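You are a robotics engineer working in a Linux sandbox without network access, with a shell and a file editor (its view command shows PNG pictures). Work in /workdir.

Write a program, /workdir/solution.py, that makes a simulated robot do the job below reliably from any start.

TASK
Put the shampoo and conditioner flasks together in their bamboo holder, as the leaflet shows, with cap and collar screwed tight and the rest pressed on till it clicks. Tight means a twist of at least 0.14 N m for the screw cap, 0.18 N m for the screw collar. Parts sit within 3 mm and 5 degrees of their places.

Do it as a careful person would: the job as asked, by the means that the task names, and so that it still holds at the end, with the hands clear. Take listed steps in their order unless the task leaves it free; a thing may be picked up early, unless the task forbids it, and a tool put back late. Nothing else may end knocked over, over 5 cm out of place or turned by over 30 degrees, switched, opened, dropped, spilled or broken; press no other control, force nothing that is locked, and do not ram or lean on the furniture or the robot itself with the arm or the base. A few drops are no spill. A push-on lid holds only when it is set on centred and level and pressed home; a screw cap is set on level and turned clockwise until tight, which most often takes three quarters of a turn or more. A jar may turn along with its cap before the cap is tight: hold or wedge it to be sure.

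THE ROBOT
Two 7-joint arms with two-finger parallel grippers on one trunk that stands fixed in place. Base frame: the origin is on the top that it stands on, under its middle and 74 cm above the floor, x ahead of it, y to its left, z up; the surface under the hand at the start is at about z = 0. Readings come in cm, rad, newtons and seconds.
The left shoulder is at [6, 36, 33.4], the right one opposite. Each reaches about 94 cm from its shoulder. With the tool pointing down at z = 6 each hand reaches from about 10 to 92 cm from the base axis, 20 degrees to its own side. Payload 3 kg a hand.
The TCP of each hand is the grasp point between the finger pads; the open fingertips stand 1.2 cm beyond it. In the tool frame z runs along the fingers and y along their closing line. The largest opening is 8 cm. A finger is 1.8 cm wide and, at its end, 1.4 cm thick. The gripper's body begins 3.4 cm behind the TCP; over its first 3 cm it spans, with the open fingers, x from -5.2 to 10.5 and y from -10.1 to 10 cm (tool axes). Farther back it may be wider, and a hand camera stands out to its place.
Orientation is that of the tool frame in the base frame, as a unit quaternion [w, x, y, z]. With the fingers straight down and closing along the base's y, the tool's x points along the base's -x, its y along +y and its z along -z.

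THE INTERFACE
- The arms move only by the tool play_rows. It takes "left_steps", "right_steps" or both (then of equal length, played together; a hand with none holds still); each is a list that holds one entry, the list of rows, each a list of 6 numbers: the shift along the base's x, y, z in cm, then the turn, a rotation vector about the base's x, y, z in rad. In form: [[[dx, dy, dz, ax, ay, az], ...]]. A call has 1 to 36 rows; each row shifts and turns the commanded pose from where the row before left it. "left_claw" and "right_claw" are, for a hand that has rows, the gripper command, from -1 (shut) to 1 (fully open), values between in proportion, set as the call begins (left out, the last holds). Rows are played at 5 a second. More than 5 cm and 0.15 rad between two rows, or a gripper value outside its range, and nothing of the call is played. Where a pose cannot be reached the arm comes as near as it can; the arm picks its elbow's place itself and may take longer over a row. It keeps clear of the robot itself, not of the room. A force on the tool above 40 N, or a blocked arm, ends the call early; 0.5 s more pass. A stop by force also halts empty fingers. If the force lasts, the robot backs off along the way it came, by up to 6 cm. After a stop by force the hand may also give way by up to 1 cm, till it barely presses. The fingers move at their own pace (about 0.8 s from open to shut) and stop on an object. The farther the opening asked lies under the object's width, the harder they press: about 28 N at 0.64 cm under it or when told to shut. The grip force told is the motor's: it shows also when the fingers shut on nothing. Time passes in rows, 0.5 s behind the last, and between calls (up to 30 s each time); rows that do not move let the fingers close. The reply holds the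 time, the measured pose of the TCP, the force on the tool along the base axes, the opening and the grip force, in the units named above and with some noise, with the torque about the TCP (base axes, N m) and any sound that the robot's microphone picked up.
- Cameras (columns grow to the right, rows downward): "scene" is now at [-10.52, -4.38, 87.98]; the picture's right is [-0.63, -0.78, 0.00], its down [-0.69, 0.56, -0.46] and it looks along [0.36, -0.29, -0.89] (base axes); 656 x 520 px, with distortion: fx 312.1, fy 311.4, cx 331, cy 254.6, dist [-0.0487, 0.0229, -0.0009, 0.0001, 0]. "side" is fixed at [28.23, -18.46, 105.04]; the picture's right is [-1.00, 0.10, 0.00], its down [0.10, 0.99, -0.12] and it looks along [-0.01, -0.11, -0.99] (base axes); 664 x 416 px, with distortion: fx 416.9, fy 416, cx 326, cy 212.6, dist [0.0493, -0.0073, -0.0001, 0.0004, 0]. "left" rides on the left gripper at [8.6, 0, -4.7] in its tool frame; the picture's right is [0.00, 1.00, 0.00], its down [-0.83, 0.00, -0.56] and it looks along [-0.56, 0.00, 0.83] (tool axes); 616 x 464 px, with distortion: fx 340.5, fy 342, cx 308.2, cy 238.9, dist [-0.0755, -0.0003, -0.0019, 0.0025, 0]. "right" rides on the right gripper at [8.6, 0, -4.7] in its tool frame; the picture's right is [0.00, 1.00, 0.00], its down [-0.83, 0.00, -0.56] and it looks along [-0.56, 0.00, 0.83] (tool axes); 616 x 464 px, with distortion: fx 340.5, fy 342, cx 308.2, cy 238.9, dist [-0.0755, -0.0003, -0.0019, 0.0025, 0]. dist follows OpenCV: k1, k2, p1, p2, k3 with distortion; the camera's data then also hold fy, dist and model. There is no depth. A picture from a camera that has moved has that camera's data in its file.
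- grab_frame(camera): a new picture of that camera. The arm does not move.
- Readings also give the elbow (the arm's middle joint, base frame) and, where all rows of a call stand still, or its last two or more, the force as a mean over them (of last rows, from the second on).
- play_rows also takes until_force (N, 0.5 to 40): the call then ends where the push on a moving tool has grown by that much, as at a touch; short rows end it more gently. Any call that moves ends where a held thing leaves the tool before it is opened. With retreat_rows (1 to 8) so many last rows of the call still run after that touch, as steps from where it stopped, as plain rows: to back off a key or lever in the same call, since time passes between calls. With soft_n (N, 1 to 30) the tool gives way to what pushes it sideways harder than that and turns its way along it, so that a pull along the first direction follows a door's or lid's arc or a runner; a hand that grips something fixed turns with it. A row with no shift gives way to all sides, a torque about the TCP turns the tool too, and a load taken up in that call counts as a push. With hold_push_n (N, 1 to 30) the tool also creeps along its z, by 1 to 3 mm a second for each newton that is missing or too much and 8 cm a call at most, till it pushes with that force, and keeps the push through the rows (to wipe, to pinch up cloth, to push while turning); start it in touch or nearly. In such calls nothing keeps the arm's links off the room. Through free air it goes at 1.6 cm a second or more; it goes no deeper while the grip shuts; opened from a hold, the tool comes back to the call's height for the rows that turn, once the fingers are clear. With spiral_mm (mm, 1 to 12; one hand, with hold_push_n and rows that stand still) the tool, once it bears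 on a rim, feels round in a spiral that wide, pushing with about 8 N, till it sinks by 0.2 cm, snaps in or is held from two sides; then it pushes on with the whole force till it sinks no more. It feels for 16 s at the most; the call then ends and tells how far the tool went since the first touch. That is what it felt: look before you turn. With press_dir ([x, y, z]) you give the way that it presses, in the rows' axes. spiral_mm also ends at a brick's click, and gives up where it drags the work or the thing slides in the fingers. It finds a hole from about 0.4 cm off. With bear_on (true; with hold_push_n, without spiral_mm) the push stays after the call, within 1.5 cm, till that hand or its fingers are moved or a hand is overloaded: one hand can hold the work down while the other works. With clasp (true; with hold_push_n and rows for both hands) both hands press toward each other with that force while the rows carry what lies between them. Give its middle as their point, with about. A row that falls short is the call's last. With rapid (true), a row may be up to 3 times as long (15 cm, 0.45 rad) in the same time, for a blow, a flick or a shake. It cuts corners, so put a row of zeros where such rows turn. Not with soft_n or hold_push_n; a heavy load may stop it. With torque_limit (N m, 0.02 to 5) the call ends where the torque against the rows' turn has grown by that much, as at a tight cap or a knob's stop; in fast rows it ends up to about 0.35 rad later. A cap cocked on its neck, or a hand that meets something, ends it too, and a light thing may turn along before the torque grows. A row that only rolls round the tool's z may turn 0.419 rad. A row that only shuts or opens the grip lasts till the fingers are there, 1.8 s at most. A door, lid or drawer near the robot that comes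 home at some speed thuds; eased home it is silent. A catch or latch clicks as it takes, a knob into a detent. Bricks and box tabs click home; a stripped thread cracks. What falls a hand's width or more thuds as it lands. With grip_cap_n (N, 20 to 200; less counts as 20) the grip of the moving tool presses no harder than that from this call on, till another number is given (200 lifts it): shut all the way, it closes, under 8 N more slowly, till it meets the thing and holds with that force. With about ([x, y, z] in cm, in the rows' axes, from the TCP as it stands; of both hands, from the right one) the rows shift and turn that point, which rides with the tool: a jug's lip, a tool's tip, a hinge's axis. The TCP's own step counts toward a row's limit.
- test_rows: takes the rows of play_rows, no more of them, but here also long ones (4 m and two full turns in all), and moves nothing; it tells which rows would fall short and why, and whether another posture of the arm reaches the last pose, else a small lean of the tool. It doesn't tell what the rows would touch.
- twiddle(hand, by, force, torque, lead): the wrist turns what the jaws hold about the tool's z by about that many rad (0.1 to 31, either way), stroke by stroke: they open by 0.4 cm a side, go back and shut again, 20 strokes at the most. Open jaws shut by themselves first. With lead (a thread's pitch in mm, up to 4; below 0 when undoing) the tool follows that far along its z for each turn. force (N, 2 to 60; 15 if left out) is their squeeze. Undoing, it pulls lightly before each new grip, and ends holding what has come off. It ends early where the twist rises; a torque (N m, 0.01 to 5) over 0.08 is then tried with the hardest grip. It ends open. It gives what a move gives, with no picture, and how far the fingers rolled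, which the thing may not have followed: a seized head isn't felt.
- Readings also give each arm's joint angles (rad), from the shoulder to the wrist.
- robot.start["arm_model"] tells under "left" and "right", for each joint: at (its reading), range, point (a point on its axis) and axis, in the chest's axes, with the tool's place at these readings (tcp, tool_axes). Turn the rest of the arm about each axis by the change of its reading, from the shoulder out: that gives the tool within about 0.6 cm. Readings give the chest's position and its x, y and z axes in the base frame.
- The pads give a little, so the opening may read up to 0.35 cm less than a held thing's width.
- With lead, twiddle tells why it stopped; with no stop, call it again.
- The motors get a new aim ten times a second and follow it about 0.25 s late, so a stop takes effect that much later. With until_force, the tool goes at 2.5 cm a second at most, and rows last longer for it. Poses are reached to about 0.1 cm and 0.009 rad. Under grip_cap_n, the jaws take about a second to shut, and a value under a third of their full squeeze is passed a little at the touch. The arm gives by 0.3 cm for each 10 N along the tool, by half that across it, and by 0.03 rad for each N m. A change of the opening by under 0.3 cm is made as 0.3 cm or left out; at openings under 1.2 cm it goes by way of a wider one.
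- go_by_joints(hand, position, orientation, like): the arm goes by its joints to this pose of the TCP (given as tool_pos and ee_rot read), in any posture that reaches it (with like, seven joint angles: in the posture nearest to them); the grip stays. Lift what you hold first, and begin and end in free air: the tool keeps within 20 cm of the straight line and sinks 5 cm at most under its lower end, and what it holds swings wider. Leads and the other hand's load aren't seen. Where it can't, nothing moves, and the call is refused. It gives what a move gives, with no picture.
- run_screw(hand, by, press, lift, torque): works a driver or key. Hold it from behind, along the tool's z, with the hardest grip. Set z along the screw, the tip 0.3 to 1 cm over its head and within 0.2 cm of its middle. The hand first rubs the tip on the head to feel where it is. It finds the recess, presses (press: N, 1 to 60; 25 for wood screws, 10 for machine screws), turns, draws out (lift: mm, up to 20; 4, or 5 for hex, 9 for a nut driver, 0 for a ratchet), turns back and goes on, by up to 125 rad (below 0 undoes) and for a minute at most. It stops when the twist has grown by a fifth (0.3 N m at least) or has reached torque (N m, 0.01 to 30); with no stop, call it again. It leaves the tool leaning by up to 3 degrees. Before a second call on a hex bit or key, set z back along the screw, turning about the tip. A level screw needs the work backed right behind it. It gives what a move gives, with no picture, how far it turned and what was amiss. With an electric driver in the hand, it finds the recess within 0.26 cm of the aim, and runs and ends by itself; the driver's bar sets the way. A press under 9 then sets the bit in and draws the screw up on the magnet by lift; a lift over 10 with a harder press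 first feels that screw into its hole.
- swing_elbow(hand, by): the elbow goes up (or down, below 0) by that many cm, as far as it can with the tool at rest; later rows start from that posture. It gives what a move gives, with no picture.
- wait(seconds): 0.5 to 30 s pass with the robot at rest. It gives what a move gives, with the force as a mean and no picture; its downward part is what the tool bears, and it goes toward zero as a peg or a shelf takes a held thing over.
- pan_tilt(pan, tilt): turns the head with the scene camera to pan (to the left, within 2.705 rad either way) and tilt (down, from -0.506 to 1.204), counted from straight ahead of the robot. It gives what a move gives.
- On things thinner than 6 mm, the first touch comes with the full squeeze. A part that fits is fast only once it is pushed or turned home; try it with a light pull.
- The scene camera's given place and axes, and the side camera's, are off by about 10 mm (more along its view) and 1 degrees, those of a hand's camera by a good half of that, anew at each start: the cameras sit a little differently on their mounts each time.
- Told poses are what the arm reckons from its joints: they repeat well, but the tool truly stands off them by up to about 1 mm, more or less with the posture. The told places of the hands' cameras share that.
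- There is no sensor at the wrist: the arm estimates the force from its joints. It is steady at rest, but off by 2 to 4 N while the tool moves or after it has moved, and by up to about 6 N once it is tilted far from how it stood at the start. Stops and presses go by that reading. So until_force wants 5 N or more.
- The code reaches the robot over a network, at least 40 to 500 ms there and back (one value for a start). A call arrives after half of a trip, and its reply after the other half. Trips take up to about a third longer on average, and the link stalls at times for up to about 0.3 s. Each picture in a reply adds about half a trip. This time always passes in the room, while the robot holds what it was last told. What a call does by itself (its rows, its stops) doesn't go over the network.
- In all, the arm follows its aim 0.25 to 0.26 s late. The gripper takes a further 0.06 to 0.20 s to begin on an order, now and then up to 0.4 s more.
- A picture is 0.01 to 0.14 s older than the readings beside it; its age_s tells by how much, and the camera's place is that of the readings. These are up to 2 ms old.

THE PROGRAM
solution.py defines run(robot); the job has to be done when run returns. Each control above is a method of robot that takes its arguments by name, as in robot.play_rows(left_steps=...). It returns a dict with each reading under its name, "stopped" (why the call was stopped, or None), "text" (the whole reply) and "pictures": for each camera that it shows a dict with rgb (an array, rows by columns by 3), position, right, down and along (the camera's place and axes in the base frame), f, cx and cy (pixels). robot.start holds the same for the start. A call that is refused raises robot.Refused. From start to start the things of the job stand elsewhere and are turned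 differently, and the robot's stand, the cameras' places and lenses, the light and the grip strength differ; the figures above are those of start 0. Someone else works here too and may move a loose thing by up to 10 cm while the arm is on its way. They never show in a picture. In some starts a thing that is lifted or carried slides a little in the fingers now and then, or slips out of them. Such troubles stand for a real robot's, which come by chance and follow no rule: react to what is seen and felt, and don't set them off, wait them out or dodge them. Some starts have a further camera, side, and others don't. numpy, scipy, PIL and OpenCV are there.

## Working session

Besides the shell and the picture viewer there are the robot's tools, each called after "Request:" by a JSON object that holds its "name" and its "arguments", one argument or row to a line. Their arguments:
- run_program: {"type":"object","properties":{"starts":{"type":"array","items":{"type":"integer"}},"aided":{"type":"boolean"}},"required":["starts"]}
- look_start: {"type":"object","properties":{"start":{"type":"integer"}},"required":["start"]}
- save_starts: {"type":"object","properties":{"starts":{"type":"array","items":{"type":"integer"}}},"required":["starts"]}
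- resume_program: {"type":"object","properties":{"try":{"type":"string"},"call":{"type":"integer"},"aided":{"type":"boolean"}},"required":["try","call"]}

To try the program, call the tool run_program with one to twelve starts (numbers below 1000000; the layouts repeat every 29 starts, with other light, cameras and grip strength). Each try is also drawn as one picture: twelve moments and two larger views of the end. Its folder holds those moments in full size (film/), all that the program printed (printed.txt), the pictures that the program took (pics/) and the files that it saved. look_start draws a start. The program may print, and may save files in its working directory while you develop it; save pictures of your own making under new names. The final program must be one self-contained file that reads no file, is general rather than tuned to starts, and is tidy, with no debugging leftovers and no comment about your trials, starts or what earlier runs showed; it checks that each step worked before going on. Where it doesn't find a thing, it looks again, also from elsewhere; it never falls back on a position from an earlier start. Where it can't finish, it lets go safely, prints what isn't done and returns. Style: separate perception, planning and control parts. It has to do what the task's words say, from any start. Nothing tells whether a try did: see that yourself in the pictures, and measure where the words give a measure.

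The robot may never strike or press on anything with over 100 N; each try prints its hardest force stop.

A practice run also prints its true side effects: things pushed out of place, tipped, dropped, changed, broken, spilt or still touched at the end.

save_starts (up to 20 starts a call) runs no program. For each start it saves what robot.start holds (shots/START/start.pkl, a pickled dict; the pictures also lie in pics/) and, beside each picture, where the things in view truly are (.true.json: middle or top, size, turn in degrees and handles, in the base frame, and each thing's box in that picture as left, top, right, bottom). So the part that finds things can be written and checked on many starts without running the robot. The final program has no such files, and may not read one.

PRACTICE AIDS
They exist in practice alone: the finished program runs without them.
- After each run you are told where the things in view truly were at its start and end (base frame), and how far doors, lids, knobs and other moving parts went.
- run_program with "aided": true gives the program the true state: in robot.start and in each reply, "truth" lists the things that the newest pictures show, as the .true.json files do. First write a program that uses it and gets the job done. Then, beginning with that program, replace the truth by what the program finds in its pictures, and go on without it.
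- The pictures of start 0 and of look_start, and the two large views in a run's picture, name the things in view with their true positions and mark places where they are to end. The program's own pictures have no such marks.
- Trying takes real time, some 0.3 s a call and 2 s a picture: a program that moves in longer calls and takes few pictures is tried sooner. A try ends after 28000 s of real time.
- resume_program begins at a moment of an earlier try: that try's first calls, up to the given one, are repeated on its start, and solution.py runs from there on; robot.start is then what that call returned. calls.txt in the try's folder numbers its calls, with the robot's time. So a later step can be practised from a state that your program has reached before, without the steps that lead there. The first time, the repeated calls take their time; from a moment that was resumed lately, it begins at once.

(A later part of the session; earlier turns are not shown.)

```bash
cd /workdir/dev; cat k_model.py k_view.py
```

```text
# --------------------------------------------------------------------------
# Perception: how the things look
# --------------------------------------------------------------------------

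GRAIN = 0.35        # size of a model's patches
ANGLES = np.arange(48) * PI / 24

Patches = namedtuple("Patches", "points normals colours areas")
Edges = namedtuple("Edges", "points spans normals colours sharp")   # normals, colours: of the left and right patch


def joined(records):
    return type(records[0])(*map(np.concatenate, zip(*records)))


def selected(record, index):
    return type(record)(*(field[index] for field in record))


def mesh(rings, colours, grain=GRAIN, paint=None):
    """Patches and edges of the surface between closed rings of points, with one colour from each ring to the next."""
    rows, tints = [], []
    for low, high, colour in zip(rings, rings[1:], colours):
        count = math.ceil(np.linalg.norm(high - low, axis=1).max() / grain)
        rows += [low + (high - low) * k / count for k in range(count)]
        tints += [colour] * count
    grid = np.array(rows + [rings[-1]])
    onward = np.roll(grid, -1, 1)
    normals = np.cross(onward[1:] - grid[:-1], grid[1:] - onward[:-1]) / 2
    points = (grid[1:] + grid[:-1] + onward[1:] + onward[:-1]) / 4
    colours = np.repeat(tints, grid.shape[1]).reshape(points.shape[:2])
    painted = colours if paint is None else paint(points, colours)
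    areas, normals = np.linalg.norm(normals, axis=-1), unit(normals)

    def edges(start, end, sides, tinted):
        sharp = ((sides(normals)[..., 0, :] * sides(normals)[..., 1, :]).sum(-1) < 0.87) | (tinted & (np.ptp(sides(painted), axis=2) > 0))
        return Edges(((start + end) / 2).reshape(-1, 3), (end - start).reshape(-1, 3), sides(normals).reshape(-1, 2, 3),
                     sides(painted).reshape(-1, 2), sharp.ravel())

    round_about = edges(grid[1:-1], onward[1:-1], lambda a: np.stack([a[1:], a[:-1]], 2), paint is None)
    upward = edges(grid[:-1], grid[1:], lambda a: np.stack([np.roll(a, 1, 1), a], 2), True)
    return Patches(points.reshape(-1, 3), normals.reshape(-1, 3), painted.ravel(), areas.ravel()), joined([round_about, upward])


def oblong(length, width, z, count, middle=(0, 0)):
    """A ring of points round a rectangle, with count of them on each side."""
    corners = np.array([(1, -1), (1, 1), (-1, 1), (-1, -1), (1, -1)]) * [length / 2, width / 2] + middle
    flat = np.vstack([np.linspace(a, b, count, endpoint=False) for a, b in zip(corners, corners[1:])])
    return np.c_[flat, np.full(len(flat), z)]


def within_oval(points, a, b, power=OVAL_POWER):
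    return np.abs(points[..., 0] / np.maximum(a, 1e-3)) ** power + np.abs(points[..., 1] / np.maximum(b, 1e-3)) ** power < 1


class Model:
    """A thing's surface. meets(rays, margin) tells which rays, each a row of points, pass through it."""

    def __init__(self, meshes, meets, keep=lambda points: np.ones(len(points), bool)):
        self.meets, self.edges = meets, joined([edges for _, edges in meshes])
        patches = joined([selected(meshes[0][0], keep(meshes[0][0].points))] + [patches for patches, _ in meshes[1:]])
        marks = (np.arange(500) + np.random.default_rng(0).random(500)) / 500 * patches.areas.sum()
        self.patches = selected(patches, np.random.default_rng(0).permutation(np.searchsorted(np.cumsum(patches.areas), marks)))
        self.colours = np.argsort(-np.bincount(self.patches.colours))[:len(set(self.patches.colours))]
        self.middle = (patches.points.min(0) + patches.points.max(0)) / 2
        self.radius = np.linalg.norm(patches.points - self.middle, axis=1).max() + GRAIN

    def hides(self, T, eye, points, margin):
        """Which points the thing, at pose T and grown by a margin, hides from the eye."""
        eye, points = apply(inverse(T), eye), apply(inverse(T), points)
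        rays = unit(eye - points)
        nearest = ((self.middle - points) * rays).sum(1)
        half = np.sqrt(np.maximum(0, (self.radius + margin) ** 2 + nearest ** 2 - ((self.middle - points) ** 2).sum(1)))
        first, last = np.maximum(0.08, nearest - half), np.minimum(nearest + half, np.linalg.norm(eye - points, axis=1))
        hidden = last > first
        if hidden.any():
            steps = first[hidden, None] + (last - first)[hidden, None] * np.linspace(0, 1, 28) ** 1.5
            hidden[hidden] = self.meets(points[hidden, None] + steps[..., None] * rays[hidden, None], margin)
        return hidden


def part_model(shape):
    top, foot, (z, a, b) = shape.top_bore, shape.foot_bore, shape.rings[:, :3].T
    below = [(foot[2], *foot[:2]), (0, *foot[:2])] if foot else [(0, 0, 0)]
    above = [(z[-1], *top[:2]), (z[-1] - top[2], *top[:2])] if top else [(z[-1], 0, 0)]
    profile = below + list(shape.rings[:, :3]) + above
    colours = [shape.rings[0, 3]] * len(below) + list(shape.rings[:, 3]) + [shape.rings[-1, 3]] * len(above)

    def label(points, colours):
        return np.where(np.abs(points[..., 1]) < shape.label_gap, WHITE, colours)

    def meets(rays, margin):
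        height, power = rays[..., 2], 2 if shape.round else OVAL_POWER
        inside = within_oval(rays, np.interp(height, z, a) + margin, np.interp(height, z, b) + margin, power)
        level, hollow = (height > -margin) & (height < z[-1] + margin), np.zeros_like(inside)
        for bore, depth in ((top, z[-1] - height), (foot, height)):
            if bore:
                hollow |= (depth < bore[2] - margin) & within_oval(rays, bore[0] - margin, bore[1] - margin, power)
        return (level & inside & ~hollow).any(1) | ((level & hollow).any(1) & (level & ~inside).any(1))

    rings = [ring_points(*ring, ANGLES) for ring in profile]
    return Model([mesh(rings, np.array(colours, int), paint=label if shape.label_gap else None)], meets)


def holder_model():
    length, width, height = HOLDER_SIZE
    meshes = [mesh([oblong(length * k, width * k, z, 24) for k, z in ((0, 0), (1, 0), (1, height), (0, height))], [BAMBOO] * 3, 0.7)]
    pockets = [np.array(step.seat) for step in STEPS if step.base == HOLDER]
    for (x, y, floor), colour in zip(pockets, (TEAL, PURPLE)):
        rings = ((height, 3.6, 2.35), (height, 3.45, 2.2), (height - 0.2, 3.25, 2.0), (floor, 3.25, 2.0), (floor, 0, 0))
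        meshes.append(mesh([ring_points(*ring, ANGLES) + (x, y, 0) for ring in rings], [BAMBOO] * 4, 0.7))
        rings = [oblong(*size, height, 10, (x, -3.35)) for size in ((7.4, 1.5), (7.2, 1.3), (0, 0))]
        meshes.append(mesh(rings, [BAMBOO, colour], 0.7))

    def in_pocket(points, margin):
        return np.any([within_oval(points - pocket, 3.35 - margin, 2.1 - margin) & (points[..., 2] > pocket[2] + margin)
                       for pocket in pockets], 0)

    def meets(rays, margin):
        return ((np.abs(rays - [0, 0, height / 2]) < HOLDER_SIZE / 2 + margin).all(-1) & ~in_pocket(rays, margin)).any(1)

    def bare(points):
        labelled = (np.abs(np.abs(points[:, 0]) - pockets[1][0]) < 3.7) & (np.abs(points[:, 1] + 3.35) < 0.75)
        return (points[:, 2] > 0) & ~in_pocket(points, -0.25) & ~labelled

    return Model(meshes, meets, bare)


def leaflet_model():
    width, height = LEAFLET_SIZE
    face = LEAFLET_SHEET @ pose([0, 0, height / 2], turn([PI / 2, 0, 0]))
    rings = [apply(face, oblong(width * k, height * k, z, 30)) for k, z in ((0, -0.01), (1, 0), (0, 0.01))]
    ridge = apply(LEAFLET_SHEET, [0, 0, height])

    def meets(rays, margin):
        spread = (ridge[1] - LEAFLET_SHEET[1, 3]) * (1 - rays[..., 2] / ridge[2])
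        return ((np.abs(rays[..., 0]) < width / 2 + margin) & (np.abs(rays[..., 1] - ridge[1]) < spread + margin)).any(1)

    return Model([mesh(rings, [WHITE, WHITE], 2.0)], meets)


MODELS = {HOLDER: holder_model(), LEAFLET: leaflet_model(), **{name: part_model(shape) for name, shape in SHAPES.items()}}
LEAFLET_HULL = np.vstack([MODELS[LEAFLET].patches.points, oblong(LEAFLET_SIZE[0], 26, 0, 8, (0, 3.5))])


# --------------------------------------------------------------------------
# Perception: one picture
# --------------------------------------------------------------------------

DARK = 12           # pixel values under this are mostly grain
WOOD_TONE = np.array([0.33, -0.28, 0.5])     # log ratios of red and blue to green, and log brightness
COLOUR_ODDS = np.array([     # log odds of each colour against wood, as a polynomial in a pixel's tone
    (9.2, -50.7, -26.7, -0.2, -13.4, 2.3, 0.5, 32.8, -6.5, 6),
    (4, -99.4, -72.2, -0.3, 28.5, -18, -1.1, 42, -12.2, 0.1),
    (0.7, -6.2, 35.7, -2.1, 44.5, 10.7, -0.4, 20.6, 7.5, -6.3),
    (-3.3, -35.2, 4.3, -2.2, 66.3, 21.8, 0.1, 1.1, -3, -23.2),
    (-3.4, -81.4, -69.7, -4.2, 24.1, 8.9, 2.1, 53.6, -26.6, -18.9),
    (-1.7, -71.7, -70.3, 2.3, -0.4, -32.1, 1.6, -9.9, -6.1, 0.9)], np.float32)
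COARSE = 4          # pixels to a cell of the robot's depth map
FINGER_PIECES = [((-0.95, 0.95), (0, 1.65), (-0.9, 1.15), 0.0), ((-1.0, 1.0), (0.7, 1.75), (-4.5, -0.5), -0.5)]    # x, y, z, slant
PAD_EDGES = np.array([[(0.88, 0.25, 0.96), (0.88, 0.8, 0.96)], [(0.88, 0.93, 0.75), (0.88, 0.93, -0.4)],
                      [(-0.88, 0.8, -0.53), (-0.88, 0.2, -0.53)]])

Outline = namedtuple("Outline", "points pixels normals lengths colours")    # colours: left and right; -1 is the background


def relative_change(change, level):
    """A change of colour against the colour there, with hue counting more than brightness."""
    brighter = (change * unit(level)).sum(-1, keepdims=True) * unit(level)
    return (3 * change - 2 * brighter) / np.linalg.norm(level, axis=-1, keepdims=True)


class View:
    """A picture, with where its camera stood and what the robot hides in it."""

    def __init__(self, camera, picture, joints, tool, opening, mount=np.eye(4)):
        self.camera, self.tool, self.opening = camera, tool, opening
        self.lens = np.array([[picture["f"], 0, picture["cx"]], [0, picture.get("fy", picture["f"]), picture["cy"]], [0, 0, 1]])
        self.distortion = np.array(picture.get("dist", np.zeros(5)), float)
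        axes = turn(rotvec_of(np.c_[picture["right"], picture["down"], picture["along"]]))
        self.told = pose(picture["position"] if tool is None else tool[:3, 3] + axes @ CAMERA_AXES.T @ CAMERA_PLACE, axes)
        self.image = cv2.GaussianBlur(picture["rgb"].astype(np.float32), (0, 0), 0.7)
        self.size = np.array(self.image.shape[1::-1])
        logs = np.log(self.image + DARK / 2)
        self.tones = np.dstack([logs[..., 0] - logs[..., 1], logs[..., 2] - logs[..., 1], logs.mean(-1) - 4])
        self.odds, self.lit, self.things = None, None, {}
        self.set_mount(mount)
        self.robot_depth = self.depth_of_robot(joints)[:self.size[1], :self.size[0]]
        self.robot_mask = np.isfinite(self.robot_depth)

    def set_mount(self, mount):
        self.frame = self.told @ mount
        self.eye, self.fingers = self.frame[:3, 3], np.zeros(self.size[::-1], np.uint8)
        for side in () if self.tool is None else (-1, 1):
            for *sides, slant in FINGER_PIECES:
                x, y, z = np.array(np.meshgrid(*sides)).reshape(3, -1)
                self.fill(self.fingers, apply(self.tool, np.c_[x, side * (self.opening / 2 + y + slant * (z - z.max())), z]))

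    def depth_of_robot(self, joints):
        cells = np.stack(np.meshgrid(*(np.arange(COARSE // 2, n + COARSE // 2, COARSE) for n in self.size)), -1)
        rays = self.rays(cells)
        depth = np.full(len(rays), np.inf)
        for hand in HANDS:
            frames = link_frames(hand, joints[hand])
            spheres = np.c_[arm_spheres(frames)[0], ARM_SPHERES[:, 4]]
            gripper = np.c_[placed_spheres(frames[0, 8], tool_spheres(WIDEST)), tool_spheres(WIDEST)[:, 3]]
            for *centre, radius in spheres[~FOREARM] if hand == self.camera else np.vstack([spheres, gripper]):
                along = rays @ (centre - self.eye)
                chord = radius ** 2 + along ** 2 - ((centre - self.eye) ** 2).sum()
                hit = (chord > 0) & (along > 0)
                depth[hit] = np.minimum(depth[hit], along[hit] - np.sqrt(chord[hit]))
        for solid in CAMERA_MAST[:-1] + ARM_FEET:
            along, going = np.zeros(len(rays)), np.arange(len(rays))
            for _ in range(24):
                gap = solid.distance(self.eye + along[going, None] * rays[going])
                along[going] += gap
                depth[going[gap < 0.1]] = np.minimum(depth, along)[going[gap < 0.1]]
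                going = going[(gap >= 0.1) & (along[going] < 150)]
        return cv2.resize(depth.reshape(cells.shape[:2]), None, fx=COARSE, fy=COARSE, interpolation=cv2.INTER_NEAREST)

    def cast(self):
        """How far the table's wood is off its usual tone, or None if too little of it is seen in good light."""
        points = np.array([(x, y, 0.0) for x in range(8, 56) for y in range(-44, 45)])
        tones = self.lookup(self.tones, self.project(points[self.shows(points)])) - WOOD_TONE
        tones = tones[(np.hypot(tones[:, 0], tones[:, 1]) < 0.22) & (np.abs(tones[:, 2]) < 0.7)]
        return np.median(tones, 0) * [1, 1, 0] if len(tones) > 300 else None

    def classify(self, cast):
        """Works out for each pixel the chance of each colour, and how deep in shade it is."""
        u, v, light = np.moveaxis(self.tones - cast.astype(np.float32), -1, 0)
        terms = np.dstack([np.ones_like(u), u, v, light, u * u, v * v, light * light, u * v, u * light, v * light])
        logs = np.dstack([terms @ COLOUR_ODDS.T, np.zeros_like(u)])
        odds = np.exp(logs - logs.max(-1, keepdims=True))
        self.lit = np.clip((light + 1.7) / 0.5, 0, 1)
        self.odds = np.dstack([odds * (self.lit / odds.sum(-1))[..., None], np.clip((1.2 - light) / 2.2, 0, 1)])
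        self.odds[..., [YELLOW, BAMBOO]] += 0.6 * self.odds[..., [BAMBOO, YELLOW]]

    def fill(self, mask, points):
        cv2.fillConvexPoly(mask, cv2.convexHull(self.project(points).round().astype(np.int32)), 1)

    def project(self, points):
        """Pixels of points; those behind or far beside the camera land outside the picture."""
        local = (points - self.eye) @ self.frame[:3, :3]
        x, y = (local[..., i] / np.maximum(local[..., 2], np.hypot(local[..., 0], local[..., 1]) / 1.8 + 1e-6) for i in (0, 1))
        k1, k2, p1, p2, k3 = self.distortion
        r = x * x + y * y
        radial = 1 + r * (k1 + r * (k2 + r * k3))
        u, v = x * radial + 2 * p1 * x * y + p2 * (r + 2 * x * x), y * radial + 2 * p2 * x * y + p1 * (r + 2 * y * y)
        return np.stack([u, v], -1) * np.diag(self.lens)[:2] + self.lens[:2, 2]

    def rays(self, pixels):
        flat = cv2.undistortPoints(np.array(pixels, float).reshape(-1, 1, 2), self.lens, self.distortion)[:, 0]
        return unit(np.c_[flat, np.ones(len(flat))]) @ self.frame[:3, :3].T

    def lookup(self, layer, pixels, *channel):
        u, v = (np.clip(pixels[..., i].round().astype(int), 0, self.size[i] - 1) for i in (0, 1))
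        return layer[(v, u, *channel)]

    def shows(self, points, things={}, margin=0.1):
        """Which points lie in the picture and are not hidden by the robot or by things (name: pose)."""
        pixels = self.project(points)
        shown = ((pixels > 3) & (pixels < self.size - 4)).all(1) & (self.lookup(self.fingers, pixels) == 0)
        shown &= self.lookup(self.robot_depth, pixels) > np.linalg.norm(points - self.eye, axis=1) - 2
        for name, T in things.items():
            shown[shown] = ~MODELS[name].hides(T, self.eye, points[shown], margin)
        return shown

    def coverage(self, points):
        """How surely a small part at each of these points would have been noticed."""
        return (self.scale(points) > 6) * np.mean([self.shows(points + 1.5 * yawed(k * PI / 2)[0], self.things) for k in range(4)], 0) ** 2

    def level_points(self, pixels, height):
        """Where the rays through pixels meet a level plane; far off for those that don't."""
        rays = self.rays(pixels)
        return self.eye + rays * np.abs(self.eye[2] - height) / np.maximum(rays[:, 2:] * np.sign(height - self.eye[2]), 0.01)

    def scale(self, point):
        """Pixels to a cm at a point."""
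        return self.lens[0, 0] / np.linalg.norm(point - self.eye, axis=-1)

    def outline(self, group, others):
        """The visible pieces of the contours and creases of some things, with others standing about."""
        things = {**others, **group}
        return joined([self.contours(name, T, {other: X for other, X in things.items() if other != name})
                       for name, T in group.items()])

    def contours(self, name, T, others):
        model = MODELS[name]
        sight = unit(apply(inverse(T), self.eye) - model.edges.points)
        facing = np.einsum("nsi,ni->ns", model.edges.normals, sight) > 0
        wanted = (facing[:, 0] != facing[:, 1]) | (facing[:, 0] & model.edges.sharp)
        edges, colours = selected(model.edges, wanted), np.where(facing, model.edges.colours, -1)[wanted]
        outline = self.pieces(apply(T, edges.points), edges.spans @ T[:3, :3].T, colours)
        shown = self.shows(outline.points, others) & (outline.lengths > 0.3)
        shown[shown] = ~model.hides(T, self.eye, outline.points[shown], -0.03)
        return selected(outline, shown)

    def pad_outline(self):
        ends = np.concatenate([(PAD_EDGES + [0, self.opening / 2, 0]) * [1, side, 1] for side in (-1, 1)])
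        marks = apply(self.tool, np.linspace(ends[:, 0], ends[:, 1], 7))
        points, spans = (marks[1:] + marks[:-1]).reshape(-1, 3) / 2, np.diff(marks, axis=0).reshape(-1, 3)
        return self.pieces(points, spans, np.tile(np.repeat([(SHADE, -1), (-1, SHADE)], len(PAD_EDGES), 0), (6, 1)))

    def pieces(self, points, spans, colours):
        along = self.project(points + spans / 2) - self.project(points - spans / 2)
        return Outline(points, self.project(points), unit(along[:, ::-1] * [-1, 1]), np.linalg.norm(along, axis=1), colours)

    def evidence(self, outline, reach):
        """For each piece of an outline and each step across it, how much the picture there looks like that edge."""
        steps = np.arange(-reach - 2, reach + 3)
        pixels = outline.pixels[:, None] + steps[:, None] * outline.normals[:, None]
        sideways = (outline.normals[:, ::-1] * [1, -1] * np.minimum(outline.lengths / 3, 2)[:, None])[:, None]
        rgb = np.mean([cv2.remap(self.image, (pixels + k * sideways).astype(np.float32), None, cv2.INTER_LINEAR,
                                 borderMode=cv2.BORDER_REPLICATE) for k in (-1, 0, 1)], 0)
        change, level = rgb[:, 3:-1] - rgb[:, 1:-3], cv2.blur(rgb, (9, 1), borderType=cv2.BORDER_REPLICATE)[:, 2:-2] + DARK
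        contrast = np.linalg.norm(relative_change(change, level), axis=-1)
        likeness = contrast / (contrast + 0.25)
        own = np.where(outline.colours < 0, outline.colours[:, ::-1], outline.colours)
        left, right = self.lookup(self.odds, pixels[:, :-4], own[:, :1]), self.lookup(self.odds, pixels[:, 4:], own[:, 1:])
        open_left, open_right = (outline.colours < 0).T[..., None]
        match = np.where(open_left, right - left / 2, np.where(open_right, left - right / 2, (left + right) / 2))
        return contrast, (likeness * (0.25 + 0.75 * np.maximum(match, 0))).astype(np.float32)

    def ridges(self):
        """The edges that the picture itself shows: their pixels, normals and weights."""
        level = cv2.blur(self.image, (7, 7)) + DARK
        dx, dy = (relative_change(cv2.Sobel(self.image, -1, *order) / 4, level) for order in ((1, 0), (0, 1)))
        xx, yy, xy = (dx * dx).sum(-1), (dy * dy).sum(-1), (dx * dy).sum(-1)
        contrast = np.sqrt((xx + yy + np.hypot(xx - yy, 2 * xy)) / 2)
        rows, columns = np.nonzero(contrast > 0.08 + 3 / level.mean(-1))
        angles = np.arctan2(2 * xy[rows, columns], (xx - yy)[rows, columns]) / 2
        pixels, normals = np.c_[columns, rows], np.c_[np.cos(angles), np.sin(angles)]
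        before, here, after = (map_coordinates(contrast, (pixels + k * normals).T[::-1], order=1) for k in (-1, 0, 1))
        pixels = pixels + normals * ((after - before) / (2 * np.maximum(2 * here - before - after, 1e-6)))[:, None]
        crest = (here > before) & (here >= after)
        return pixels[crest], normals[crest], (here ** 2 / (here ** 2 + 0.06))[crest]

    def agreement(self, outline, width):
        """How much of the picture's edges an outline accounts for, and how surely each of its pieces is there."""
        pixels, normals, weights = self.ridges
        near = ((pixels > outline.pixels.min(0) - 4) & (pixels < outline.pixels.max(0) + 4)).all(1)
        pairs = KDTree(pixels[near]).sparse_distance_matrix(KDTree(outline.pixels), outline.lengths.max() / 2 + 3, output_type="ndarray")
        ridge, piece = pairs["i"], pairs["j"]
        across = ((pixels[near][ridge] - outline.pixels[piece]) * outline.normals[piece]).sum(1)
        hits = np.exp(-across ** 2 / (2 * width ** 2)) * (normals[near][ridge] * outline.normals[piece]).sum(1) ** 8
        hits *= pairs["v"] ** 2 - across ** 2 < (outline.lengths[piece] / 2 + 0.7) ** 2
        accounted, found = np.zeros(near.sum()), np.zeros(len(outline.pixels))
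        np.maximum.at(accounted, ridge, hits)
        np.maximum.at(found, piece, hits)
        return accounted @ weights[near], found

    def slopes(self, outline, pivot):
        """How far each piece moves across itself, in pixels, for a shift and for a turn about the pivot."""
        gradient = np.stack([((self.project(outline.points + step) - outline.pixels) * outline.normals).sum(1)
                             for step in np.eye(3) / 100], 1) * 100
        return np.c_[gradient, np.cross(outline.points - pivot, gradient)]
```

```bash
cd /workdir/dev; cat k_fit.py k_see.py; cat vis.py fake.py fakeall.sh lib.py
```

```text
# --------------------------------------------------------------------------
# Perception: laying outlines on the edges in a picture. Parameters are counted
# in deviations from what was expected; a freedom is the twist for each of them.
# --------------------------------------------------------------------------

Trace = namedtuple("Trace", "slopes weights contrast likeness")

MOUNT_DOUBT = np.array([0.6] * 3 + [0.015] * 3)
ARM_DOUBT = 0.04


def on_table(shift, spin):
    return np.diag([shift, shift, 0, 0, 0, spin])[[0, 1, 5]]


def twisted(twist, pivot=np.zeros(3)):
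    """The motion that shifts by twist[:3] and turns by twist[3:] about the pivot."""
    return pose(pivot + twist[:3], turn(twist[3:])) @ pose(-pivot)


def traced(view, outline, reach, pivot):
    return Trace(view.slopes(outline, pivot), outline.lengths / 12, *view.evidence(outline, reach))


def best_guess(trace, x):
    """The parameters, among many tried, under which the most pieces lie on edges; x is where the trace was taken."""
    random, reach, best, spread = np.random.default_rng(0), trace.likeness.shape[1] // 2, x, 1.2
    rows = np.arange(len(trace.weights))
    for width in (reach / 8, reach / 12, 0):
        table = cv2.GaussianBlur(trace.likeness, (0, 1), max(width, 0.8), borderType=cv2.BORDER_REPLICATE)
        table = np.c_[table, table.mean(1)] * trace.weights[:, None]
        tried = best + random.normal(0, spread, (400, len(x))) * (np.arange(400) > 0)[:, None]
        columns = np.round((tried - x) @ trace.slopes.T).astype(int) + reach
        columns[(columns < 0) | (columns > 2 * reach)] = -1
        best, spread = tried[(8 * table[rows, columns].sum(1) - (tried ** 2).sum(1) / 2).argmax()], spread / 2.5
    return best


def settled(trace, x, start):
    """Least squares from start on, with each piece drawn to the likeliest edge near it."""
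    reach, rows = trace.likeness.shape[1] // 2, np.arange(len(trace.weights))
    before, here, after = trace.contrast[:, :-2], trace.contrast[:, 1:-1], trace.contrast[:, 2:]
    peaks = np.arange(1 - reach, reach) + np.clip((after - before) / (2 * np.maximum(2 * here - before - after, 1e-6)), -1, 1)
    strength = np.where((here >= before) & (here >= after), trace.likeness[:, 1:-1], 0) ** 2
    for width in (2.0, 1.5, 1.0, 1.0):
        misses = peaks - (trace.slopes @ (start - x))[:, None]
        chances = strength * np.exp(-misses ** 2 / (2 * width ** 2))
        chosen = chances.argmax(1)
        weights = 4 * trace.weights * chances[rows, chosen] / (chances.sum(1) + 0.05) * np.sqrt(strength[rows, chosen])
        information = (trace.slopes.T * weights) @ trace.slopes + np.eye(len(x))
        start = start + np.linalg.solve(information, trace.slopes.T @ (weights * misses[rows, chosen]) - start)
    return start, information


def fitted(view, group, others, pivot, freedom, searches=2):
    """The motion that lays the outline of some things (name: pose) on the picture, and what doubt of it is left."""
    x, information = np.zeros(len(freedom)), np.eye(len(freedom))
    stray = view.scale(pivot) * np.abs(freedom[:, :3]).max()
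    for stage in range(searches + 2):
        motion = twisted(x @ freedom, pivot)
        outline = view.outline({name: motion @ T for name, T in group.items()}, others)
        if not len(outline.points):
            break
        reach = int(np.clip(2.5 * stray / (stage + 1), 7, 36)) if stage < searches else 5
        trace = traced(view, outline, reach, apply(motion, pivot))
        trace = trace._replace(slopes=trace.slopes @ freedom.T)
        x, information = settled(trace, x, best_guess(trace, x) if stage < searches else x)
    return twisted(x @ freedom, pivot), np.sqrt(np.diag(np.linalg.inv(information)))


def mount_fit(views, poses):
    """The camera's place on its mount and the things' poses that fit several pictures best, and the mount's doubt."""
    freedom, pivots = on_table(0.7, 0.1), {name: middle_of(name, T) for name, T in poses.items()}
    columns = {key: slice(6 + 3 * i, 9 + 3 * i) for i, key in enumerate([*poses, *views])}
    x = np.zeros(6 + 3 * len(columns))
    for stage, reach in enumerate((24, 14, 8, 5, 5, 5)):
        mount, traces, pulls = twisted(x[:6] * MOUNT_DOUBT), [], []
        now = {name: twisted(x[columns[name]] @ freedom, pivots[name]) @ T for name, T in poses.items()}
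        for view in views:
            view.set_mount(mount)
            things = {name: shifted(T, x[columns[view]] * ARM_DOUBT) for name, T in now.items()}
            outlines = {name: view.outline({name: T}, things) for name, T in things.items()}
            for name, outline in {**outlines, **({None: view.pad_outline()} if stage else {})}.items():
                if len(outline.points) < 8:
                    continue
                trace = traced(view, outline, reach, view.eye)
                shift, slopes = trace.slopes[:, :3], np.zeros((len(outline.points), len(x)))
                slopes[:, :6] = -(trace.slopes.reshape(-1, 3) @ view.frame[:3, :3]).reshape(-1, 6) * MOUNT_DOUBT
                own = shift * 0.2
                if name:
                    own = slopes[:, columns[name]] = view.slopes(outline, middle_of(name, things[name])) @ freedom.T
                    slopes[:, columns[view]] = shift * ARM_DOUBT
                traces.append(trace._replace(slopes=slopes))
                if stage < 3:
                    alone, zero = trace._replace(slopes=own / (1 + stage / 2)), np.zeros(3)
                    pulls.append(alone.slopes @ settled(alone, zero, best_guess(alone, zero))[0])
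        trace = joined(traces)
        if pulls:
            x = x + agreed_step(trace, np.concatenate(pulls), x)
        else:
            x, information = settled(trace, x, x)
    return twisted(x[:6] * MOUNT_DOUBT), now, np.sqrt(np.diag(np.linalg.inv(information))[:6]) * MOUNT_DOUBT


def agreed_step(trace, pulls, x):
    """The change of the parameters that moves most pieces as far as they are pulled."""
    step = np.zeros(len(x))
    for width in (10, 5, 3, 2):
        trust = trace.weights / (1 + ((trace.slopes @ step - pulls) / width) ** 2) ** 2
        step = np.linalg.solve((trace.slopes.T * trust) @ trace.slopes + np.eye(len(x)), trace.slopes.T @ (trust * pulls) - x)
    return step


# --------------------------------------------------------------------------
# Perception: finding a thing in a picture
# --------------------------------------------------------------------------

WORK_AREA = np.array([(-15, -80), (90, 80)])

# seen: the share of the thing that is in view; fill: the share of that which has its colours;
# merit: about 1.5 where its colours and edges are all there, and under 0.5 for a chance match
Match = namedtuple("Match", "pose seen fill merit")


def unexplained(view, things):
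    """The colour odds of a picture, without what the robot and the known things account for."""
    odds = view.odds * (view.fingers == 0)[..., None]
    odds[view.robot_mask, WHITE] = 0
    for name, T in things.items():
        model = MODELS[name]
        for colour in range(WOOD) if name == LEAFLET else model.colours:
            points = LEAFLET_HULL if name == LEAFLET else model.patches.points[model.patches.colours == colour]
            mask, points = np.zeros(view.size[::-1], np.uint8), apply(T, points)
            view.fill(mask, points)
            grown = cv2.dilate(mask, np.ones((2 * min(12, int(0.6 * view.scale(points.mean(0)))) + 3,) * 2, np.uint8)) > 0
            for channel in (YELLOW, BAMBOO) if colour in (YELLOW, BAMBOO) else (colour,):
                odds[grown, channel] = 0
    return odds


def printed(view, odds):
    """Odds in which only paper with fine print counts as white."""
    light = view.tones[..., 2]
    busy = cv2.blur(np.minimum(np.abs(light - cv2.GaussianBlur(light, (0, 0), 2.5)), 0.12), (17, 17))
    odds = odds.copy()
    odds[..., WHITE] = np.clip((busy - 0.025) / 0.02, 0, 1) * (cv2.blur(odds[..., WOOD], (9, 9)) < 0.4)
    odds[view.robot_mask, WHITE] = 0.3
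    return odds


def matched(view, name, T, others, odds=None):
    """How well a picture bears out that a thing is at a pose."""
    model, odds = MODELS[name], view.odds if odds is None else odds
    points, colours, scale = apply(T, model.patches.points), model.patches.colours, view.scale(apply(T, model.middle))
    area = np.maximum(0, (unit(view.eye - points) * (model.patches.normals @ T[:3, :3].T)).sum(1))
    area[area > 0] *= ~model.hides(T, view.eye, points[area > 0], -0.03)
    pixels = view.project(points)
    seen = area * view.shows(points, others) * view.lookup(view.lit, pixels)
    shares = np.bincount(colours, seen)
    outline = view.outline({name: T}, others) if shares.max() > 2 else None
    if outline is None or (outline.colours < 0).sum() < 4:
        return Match(T, 0, 0, 0)
    fills = np.bincount(colours, seen * view.lookup(odds, pixels, colours)) / np.maximum(shares, 1e-6)
    fill = min(1, np.average(fills, weights=np.sqrt(shares) * (shares > 2)))
    rim = selected(outline, (outline.colours < 0).any(1))
    sharpness = min(1, 0.3 + 1.5 * np.average(view.evidence(rim, 1)[1].max(1), weights=rim.lengths))
    beyond = rim.pixels + rim.normals * np.where(rim.colours[:, :1] < 0, -1, 1) * (2.5 + 0.25 * scale)
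    hull = cv2.convexHull(pixels.astype(np.float32))
    outside = rim.lengths * [cv2.pointPolygonTest(hull, (float(u), float(v)), False) < 0 for u, v in beyond]
    spill = min(1, view.lookup(odds, beyond, rim.colours.max(1)) @ outside / max(1, outside.sum()))
    accounted, found = view.agreement(outline, 0.6 + 0.025 * scale)
    edges = (accounted - 0.3 * outline.lengths @ (1 - found)) / (2 * PI * model.radius * scale)
    return Match(T, seen.sum() / area.sum(), fill, fill * sharpness * (1 - 0.8 * spill) + edges)


def resting_poses(name):
    """For each way in which a thing can rest at the origin, its poses turned this way and that."""
    if name not in SHAPES:
        return [[pose(rotation=yawed(k * PI / 12)) for k in range(24)]]
    shape = SHAPES[name]
    turns = [range(24) if 0 < rest.tilt < PI else range(1 if shape.round else 12) for rest in shape.rests]
    return [[pose(rotation=yawed(k * PI / 12)) @ rest.pose for k in ks] for rest, ks in zip(shape.rests, turns)]


def key_colour(name):
    return MODELS[name].colours[-1 if name in (SHAMPOO, CONDITIONER) else 0]


def seeds(view, name, odds):
    """Pixels in the middle of patches of a thing's colour that are not too broad for it."""
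    model = MODELS[name]
    mask = (cv2.GaussianBlur(odds[..., key_colour(name)], (0, 0), 1.0) > 0.5).astype(np.uint8)
    depth = cv2.distanceTransform(mask, cv2.DIST_L2, 3)
    rows, columns = np.nonzero((depth > 1.3) & (depth == cv2.dilate(depth, np.ones((7, 7), np.uint8))))
    pixels, found = np.c_[columns, rows][np.argsort(-depth[rows, columns])], []
    for pixel, point in zip(pixels, view.level_points(pixels, min(model.middle[2], view.eye[2] / 2)) if len(pixels) else ()):
        size, breadth = model.radius * view.scale(point), depth[pixel[1], pixel[0]]
        if (WORK_AREA[0] < point[:2]).all() and (point[:2] < WORK_AREA[1]).all() and 0.04 * size < breadth < 1.1 * size:
            if all(np.linalg.norm(pixel - other) > 0.7 * size for other in found):
                found.append(pixel)
    return found[:12]


def guess_at(view, name, odds, seed, rest):
    """The place near a pixel where a thing in a resting pose matches the colours best: (score, pose)."""
    model = MODELS[name]
    patches = selected(model.patches, slice(200))
    anchor = apply(rest, patches.points[patches.colours == key_colour(name)].mean(0))
    place = view.level_points([seed], anchor[2])[0]
    points = apply(rest, patches.points) + place - anchor
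    area = (unit(view.eye - points) * (patches.normals @ rest[:3, :3].T)).sum(1)
    pixels, front, size = view.project(points), area > 0.15, model.radius * view.scale(place)
    if front.sum() < 10:
        return 0, rest
    weights = area[front] / np.sqrt(np.bincount(patches.colours[front], area[front]))[patches.colours[front]]
    hull = cv2.convexHull(pixels.astype(np.float32))[:, 0]
    lengths = np.r_[0, np.cumsum(np.linalg.norm(np.roll(hull, -1, 0) - hull, axis=1))]
    halo = np.c_[[np.interp(np.arange(24) / 24, lengths / lengths[-1], np.r_[hull[:, i], hull[0, i]]) for i in (0, 1)]].T
    halo += unit(halo - halo.mean(0)) * (2 + 0.18 * size)
    shifts = np.stack(np.meshgrid(*[np.linspace(-0.75, 0.75, 11)] * 2), -1).reshape(-1, 2) * size
    scores = view.lookup(odds, pixels[front] + shifts[:, None], patches.colours[front]) @ weights / weights.sum()
    scores -= 0.7 * view.lookup(odds, halo + shifts[:, None], model.colours[0]).mean(1)
    return scores.max(), shifted(rest, view.level_points([seed + shifts[scores.argmax()]], anchor[2])[0] - anchor)


def rivals(view, name, odds, seed):
    """The likeliest poses of a thing near a pixel, some for each way in which it can rest: (score, pose)."""
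    found = []
    for poses in resting_poses(name):
        ranked, kept = sorted((guess_at(view, name, odds, seed, rest) for rest in poses), key=lambda guess: -guess[0]), []
        for score, T in ranked:
            if score > ranked[0][0] - 0.15 and all(np.linalg.norm(pose_gap(T, other)[3:]) > 0.4 for _, other in kept):
                kept.append((score, T))
        found += kept[:4]
    return sorted(found, key=lambda guess: -guess[0])


def detections(view, name, others, riders={}):
    """Poses at which a picture may show a thing at rest on the table, the best first. riders: what sits on it, and where."""
    odds, found = unexplained(view, others), []
    odds = printed(view, odds) if name == LEAFLET else odds
    places = sorted((rivals(view, name, odds, seed) for seed in seeds(view, name, odds)), key=lambda guesses: -guesses[0][0])
    for guesses in places[:4]:
        for tried, (score, T) in enumerate(guesses):
            if score < max(0.3, guesses[0][0] - 0.3) or (tried == 4 and max(match.merit for match in found[-4:]) < 0.3):
                break
            about = {**others, **{rider: T @ X for rider, X in riders.items()}}
            T = fitted(view, {name: T}, about, middle_of(name, T), on_table(0.15 + MODELS[name].radius / 10, 0.15))[0] @ T
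            found.append(matched(view, name, T, about, odds))
    return sorted(found, key=lambda match: -match.merit)
import os; os.environ.setdefault('OMP_NUM_THREADS','1'); os.environ.setdefault('MODS','geom parts arm coll model view fit see eyes plan')
exec(open('/workdir/dev/lib.py').read()); exec(open('/workdir/dev/data.py').read())
sys.path.insert(0,'/workdir/dev'); from mont import mont
np.set_printoptions(suppress=True,linewidth=170,precision=3)
TINT=np.array([(255,255,255),(255,255,0),(255,0,255),(0,140,255),(0,255,255),(120,220,220),(0,60,120),(128,128,128),(0,255,0)])
def overlay(view,poses,s=1,gamma=.7,sides=False,box=None,text=''):
    im=(255*(view.image[...,::-1]/255)**gamma).astype(np.uint8); im=cv2.resize(im,None,fx=s,fy=s,interpolation=cv2.INTER_CUBIC)
    b=cv2.resize(view.fingers,None,fx=s,fy=s,interpolation=cv2.INTER_NEAREST); im[cv2.Canny(b*255,1,1)>0]=(0,0,255)
    for n,T in poses.items():
        o=view.outline({n:T},poses)
        for p,nn,l,c in zip(o.pixels,o.normals,o.lengths,o.colours):
            t=np.array([nn[1],-nn[0]])*l*.25; P=lambda q:tuple((((q+.5)*s-.5)*16).astype(int).tolist())
            cv2.line(im,P(p-t),P(p+t),(0,255,0),1,cv2.LINE_AA,4)
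            if sides:
                for k,sg in((0,-2),(1,2)):
                    if c[k]>=0: cv2.circle(im,P(p+sg*nn),12,TINT[c[k]].tolist(),-1,8,4)
    if box is not None: im=im[box[1]*s:box[3]*s,box[0]*s:box[2]*s].copy()
    cv2.putText(im,text,(4,16),0,.5,(0,255,255),1)
    return im
CASTS={}
def make_view(v,M=np.eye(4)):
    w=View(v['camera'],picture_of(v),v['joints'],v['tool'],v['opening'],M); c=w.cast(); L=CASTS.setdefault((v['file'].split('/')[-3],v['camera']),[])
    if c is not None: L.append(c)
    w.classify(np.median(L,0) if L else np.zeros(3)); return w
def classmap(w): return np.clip(w.odds[...,:7]@np.array([(255,255,255),(255,255,0),(255,0,255),(0,100,255),(0,255,255),(0,160,0),(60,20,20)]),0,255).astype(np.uint8)
def shot(n,cam='scene'):
    s=pickle.load(open(f'/workdir/shots/{n}/start.pkl','rb')); w=View(cam,s['pictures'][cam],{h:np.array(s[h+'_joint angles']) for h in HANDS},None,None); c=w.cast(); w.classify(c); return w
def truth_poses(v):
    """poses by the truth; None where the axis is unknown"""
    P={}
    for n,t in v['truth'].items():
        if n not in MODELS: continue
        if n==v['held']: T=v['poses'][n]; P[n]=shifted(T,np.array(t['centre'])-middle_of(n,T))
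        elif n in SHAPES and t['tilt']>8 and (SHAPES[n].round or abs(t['tilt']-90)>5): continue
        else:
            P[n]=true_pose(t)
            if t['tilt']<3 and P[n][2,3]<.2: P[n][2,3]=0
    return P
"""Kinematic stand-in for the robot: catches planning errors before a real try."""
import sys,json,pickle,glob,os
os.system('true')
D='/workdir/dev/'
exec(''.join(open(D+f+'.py').read() for f in 'k_geom k_parts k_arm k_coll k_plan x_eyes k_arms k_job x_log'.split()))
src=open(D+'lib.py').read(); exec(src[src.index('def true_pose'):])
class Fake:
    offline=True
    class Refused(Exception): pass
    def __init__(s,n):
        s.start=pickle.load(open(f'/workdir/shots/{n}/start.pkl','rb')); s.s=dict(s.start); s.s['text']=''; s.P=layout(n); s.held=None; s.on={}
        if os.environ.get('TUMBLE'):
            rg=np.random.default_rng(n+int(os.environ['TUMBLE']))
            for k in rg.permutation(10)[:3]:
                m=STEPS[k].name; sh=SHAPES[m]; r=sh.rests[1+rg.integers(len(sh.rests)-1)] if k>1 else sh.rests[1]
                for _ in range(50):
                    T=pose(middle_of(m,s.P[m])*[1,1,0],yawed(rg.uniform(0,7)))@r.pose; pts=apply(T,sh.hull)
                    if min(so.distance(pts).min() for so in [x for o,X in s.P.items() if o!=m for x in solids_of(o,X)]+CAMERA_MAST+ARM_FEET)>.3: s.P[m]=T; print('TUMBLED',m,round(math.degrees(r.tilt))); break
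        s.q={h:np.array(s.s[h+'_joint angles']) for h in HANDS}; s.scene=s.start['pictures']['scene']
        for h in HANDS: s.set(h,s.q[h])
    def set(s,h,q):
        s.q[h]=np.array(q); T=tool_at(h,q); s.s[h+'_joint angles']=list(q); s.s[h+'_tool_pos']=T[:3,3].round(2).tolist(); s.s[h+'_ee_rot']=np.roll(Rotation.from_matrix(T[:3,:3]).as_quat(),1).tolist()
        if s.held and s.held[0]==h: s.P[s.held[1]]=T@s.held[2]
    def out(s,dt,**k): s.s['t']=round(s.s['t']+dt,1); return dict(s.s,**k)
    def go_by_joints(s,hand,like,**k): d=abs(s.q[hand]-like).max(); s.set(hand,like); return s.out(1.2+d*1.2)
    def play_rows(s,**k):
        text=''; stopped=None
        for h in HANDS:
            if h+'_steps' not in k: continue
            rows=k[h+'_steps'][0]; assert len(rows)<=36; T=tool_at(h,s.q[h])
            for r in rows:
                assert np.linalg.norm(r[:3])<=5 and np.linalg.norm(r[3:])<=.15,r
                T=stepped(T,np.array(r))
            if 'until_force' in k and k['until_force']<=7: T=shifted(T,(.3 if k['until_force']==6 else .5)*UP); stopped='force'
            if 'hold_push_n' in k and k['hold_push_n']>20: text='heard: snap'
            w=[s.q[h]]; X=tool_at(h,s.q[h])
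            for r in rows[:-1]:
                X=stepped(X,np.array(r)); w=w if w is None else follow(h,w[-1],X)
            w=w if w is None else follow(h,w[-1],T)
            if w is None: print('FAKE: short',T[:3,3].round(1),s.q[h].round(2)); stopped='short'; continue
            s.set(h,w[-1])
            if h+'_claw' in k:
                o=(k[h+'_claw']+1)*4; assert 0<=o<=8
                if o==0:
                    d,n=min((min(float(so.distance(T[:3,3]+.4*T[:3,2])) for so in solids_of(n,X)),n) for n,X in s.P.items())
                    if d<.5: s.held=(h,n,inverse(T)@s.P[n]); o=2.2 if n==HOLDER else min(SHAPES[n].width,SHAPES[n].height)
                else:
                    if s.held and s.held[1]!=HOLDER:
                        m=s.held[1]; X=s.P[m]; sh=SHAPES[m]
                        if apply(X,sh.hull)[:,2].min()<1:
                            r=sh.rest_for(X); R=X[:3,:3]; side=unit(R[2,:2]) if sh.round else np.array([0,math.copysign(1,R[2,1])])
                            up=R@np.r_[math.sin(r.tilt)*side,math.cos(r.tilt)]; f=math.acos(min(1,up[2]))
                            s.P[m]=pose(middle_of(m,X)*[1,1,0])@sh.grounded(turn(f*unit(np.cross(up,UP)))@R)
                            if f>.05 or r.tilt>0: print(f'FELL {math.degrees(f):.0f}->{math.degrees(r.tilt):.0f}')
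                    s.held=None
                s.s[h+'_opening']=o
        return s.out(.8+.2*len(rows),text=text,stopped=stopped)
    def twiddle(s,**k): return s.out(25,stopped='the twist at the wrist rose to the torque asked for')
    def grab_frame(s,camera):
        p=s.scene
        if camera!='scene':
            C=tool_at(camera,s.q[camera])@pose(CAMERA_PLACE,np.c_[[0,1,0],unit([-.83,0,-.56]),CAMERA_SIGHT]); p=dict(position=C[:3,3],right=C[:3,0],down=C[:3,1],along=C[:3,2])
        C=pose(p['position'],np.c_[p['right'],p['down'],p['along']]); tr=[]; s.s['t']+=.5
        for n,T in s.P.items():
            m=middle_of(n,T); x=apply(inverse(C),m)
            if x[2]>0 and abs(x[0]/x[2])<1 and abs(x[1]/x[2])<.8: tr.append(dict(name=n,T=T,centre=m,tilt=round(math.degrees(tilt_of(T))),yaw=0,foot_top_z=0))
        return dict(pictures={camera:p},truth=tr,text='')
if __name__=='__main__':
    for a in sys.argv[1:]: print('=====',a); LAST['n']=0; run(Fake(int(a)))
export OMP_NUM_THREADS=1; cd /workdir
(python3 dev/fake.py $(seq 0 2 28) > /tmp/f1.txt 2>&1 &  python3 dev/fake.py $(seq 1 2 27) > /tmp/f2.txt 2>&1; wait)
cat /tmp/f1.txt /tmp/f2.txt | grep -v -E "^   |^  #|^#|^Both" | cut -c1-150 | uniq -c | awk '{if ($2=="=====") printf "\n%s:", $3; else {if ($1==1) $1=""; printf " %s;", $0}}'; echo
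import sys,glob,json,pickle,time,os
for m in os.environ.get('MODS','geom parts arm coll plan').split(): exec(compile(open(f'/workdir/dev/k_{m}.py').read(),f'k_{m}.py','exec'))
def true_pose(t):
    n=t['name']; R=yawed(math.radians(t['yaw']))
    if n in(HOLDER,LEAFLET): return pose(t['centre'][:2]+[0],R)
    h=SHAPES[n].height
    if t['tilt']>45: R=R@turn([math.radians(t['tilt'])*(-1 if n==SHAMPOO else 1),0,0])
    return pose(t['centre'],R)@pose([0,0,-h/2])
def layout(i):
    th={}
    for k in (i,i+29):
        for f in glob.glob(f'/workdir/shots/{k}/pics/*.true.json'):
            for t in json.load(open(f))['things']: th[t['name']]=t
    return {n:true_pose(t) for n,t in th.items()}
```

```bash
cd /workdir/dev; cat t_ask.py data.py; cat /tmp/d.py; cat t_det.py; ls /workdir/runs | tail -20; ls /workdir; ls /workdir/runs/015_start1 | head -20; ls /workdir/runs/015_start1/pics | head -5; du -sh /workdir/runs; df -h /workdir | tail -1
```

```text
"""the measurements that the job asks for, against the truth"""
exec(open('/workdir/dev/vis.py').read())
MO=pickle.load(open('/tmp/mounts.pkl','rb')); rg=np.random.default_rng(1); rows=[]
for d in RUNS[int(sys.argv[1])::2]:
    for i,v in enumerate(load_run(d)):
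        if (d,v['camera']) not in MO: continue
        A=[tuple(a) for a in v['asked'] if a[0] in('held','review','rise') and a[1]]
        if not A: continue
        w=make_view(v,MO[d,v['camera']]); P=truth_poses(v); W=World(); W.poses=dict(v['poses']); W.bases=dict(v['bases']); W.doubts={n:.2 for n in W.poses}; E=Eyes(W); E.mounts[v['camera']]=0
        for n in v['truth']:
            if n in MODELS and n not in P and n!=v['held']: W.lost.add(n)
        for n,T in P.items():
            if n not in W.bases and n!=v['held']: W.put(n,T,.2)
        for kind,n in sorted(A):
            if n not in P: continue
            t=time.time(); c=np.array(v['truth'][n]['centre'])
            if kind=='held':
                m=E.locate_held(w,n); W.poses[n]=m.pose; e=w.tool[:3,:3].T@(middle_of(n,m.pose)-c); extra=math.degrees(tilt_of(m.pose))-v['truth'][n]['tilt']
            elif kind=='rise':
                st=step_of(n); m,z=E.rise_on_seat(w,st); true=sum(v['truth'][n]['foot_top_z'])/2-(st.seat[2]+(0 if st.base==HOLDER else 1.3)+SHAPES[n].height/2); e=np.array([z,true,z-true]); extra=math.degrees(tilt_of(m.pose))-v['truth'][n]['tilt']
            elif n in W.bases:
                kind='flask'; E.check(w,HOLDER,False,False); m=E.measure_flask(w,n); e=w.tool[:3,:3].T@(middle_of(n,m.pose)-c); extra=math.degrees(tilt_of(m.pose))-v['truth'][n]['tilt']
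            else:
                near=np.linalg.norm(middle_of(n,P[n])-w.tool[:3,3])<MODELS[n].radius*.8+2; kind='close' if near else 'appr'
                T=twisted(rg.normal(0,1,3)@on_table(.1 if near else .3,.03),c)@P[n]; m=E.tracked(w,n,T,on_table(.5,min(.15,.5/MODELS[n].radius))); e=w.tool[:3,:3].T@(middle_of(n,m.pose)-c)
                extra=0 if n in SHAPES and SHAPES[n].round and tilt_of(T)<.1 else math.degrees(pose_gap(P[n],m.pose)[5])
            rows.append((kind,n,d,i,e,extra,m.seen,m.fill,m.merit,time.time()-t,m.pose,w.tool[2,2]))
pickle.dump(rows,open(f'/tmp/ask{sys.argv[1]}.pkl','wb'))
"""views of aided runs, with their pictures"""
import json,glob
def load_run(d):
    V=json.load(open(f'/workdir/runs/{d}/views.json')); F=[f for f in sorted(glob.glob(f'/workdir/runs/{d}/pics/*.png'),key=lambda f:int(f.split('/')[-1].split('_')[0])) if '/000_' not in f]
    for v,f in zip(V,F):
        assert f.endswith(v['camera']+'.png'),(f,v['camera'])
        v['file']=f; v['tool']=None if v['tool'] is None else np.array(v['tool']); v['poses']={n:np.array(T) for n,T in v['poses'].items()}
        v['joints']={h:np.array(q) for h,q in v['joints'].items()}
    return V
def picture_of(v): return dict(v['picture'],rgb=cv2.imread(v['file'])[...,::-1].copy())
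RUNS=[f'015_start{n}' for n in (1,11,15,22,35,67)]
import pickle,numpy as np
np.set_printoptions(precision=2,suppress=True,linewidth=190)
R=pickle.load(open('/tmp/ask0.pkl','rb'))+pickle.load(open('/tmp/ask1.pkl','rb'))
for k in sorted({r[:2] for r in R}):
    A=[r for r in R if r[:2]==k]; E=np.array([r[4] for r in A])
    print(f'{k[0]:6}{k[1]:18}{len(A):3} med',np.median(E,0),'max',abs(E).max(0),'ang',np.percentile([abs(r[5]) for r in A],[50,100]).round(1),'seen',np.percentile([r[6] for r in A],[0,50]),'fill',np.percentile([r[7] for r in A],[0]),'merit',np.percentile([r[8] for r in A],[0,20,50]))
exec(open('/workdir/dev/vis.py').read())
def show(name,w,P,others={}):
    r=[m for m in detections(w,name,others) if m.seen>.5]
    if not r: return None,'NONE'
    g=pose_gap(P[name],r[0].pose); ok=np.linalg.norm(g[:2])<5 and abs(g[5])<.15
    wrong=[m.merit for m in r if np.linalg.norm(pose_gap(P[name],m.pose)[:2])>6 or abs(pose_gap(P[name],m.pose)[5])>.3]
    return r[0].pose,f"{g[[0,1,5]].round(2)} s{r[0].seen:.2f} f{r[0].fill:.2f} m{r[0].merit:.2f} wrong {max(wrong,default=-9):.2f} {'' if ok else 'BAD'}"
for n in range(31):
    w=shot(n); P=layout(n%29); T,a=show(LEAFLET,w,P); H,b=show(HOLDER,w,P,{} if T is None else {LEAFLET:T}); print(n,a,'|',b)
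004_start0
005_start0
006_start17
007_start17
008_start17
009_start17
010_start17
011_start8
012_start8
013_start0
014_start11
014_start15
014_start28
014_start4
015_start1
015_start11
015_start15
015_start22
015_start35
015_start67
dev
list.py
pics
runs
shots
solution.py
start0
calls.json
calls.txt
film
film.png
pics
printed.txt
solution.py
views.json
000_left.json
000_left.png
000_right.json
000_right.png
000_scene.json
404M	/workdir/runs
/dev/vda        252G  2.1G   80G   3% /
```

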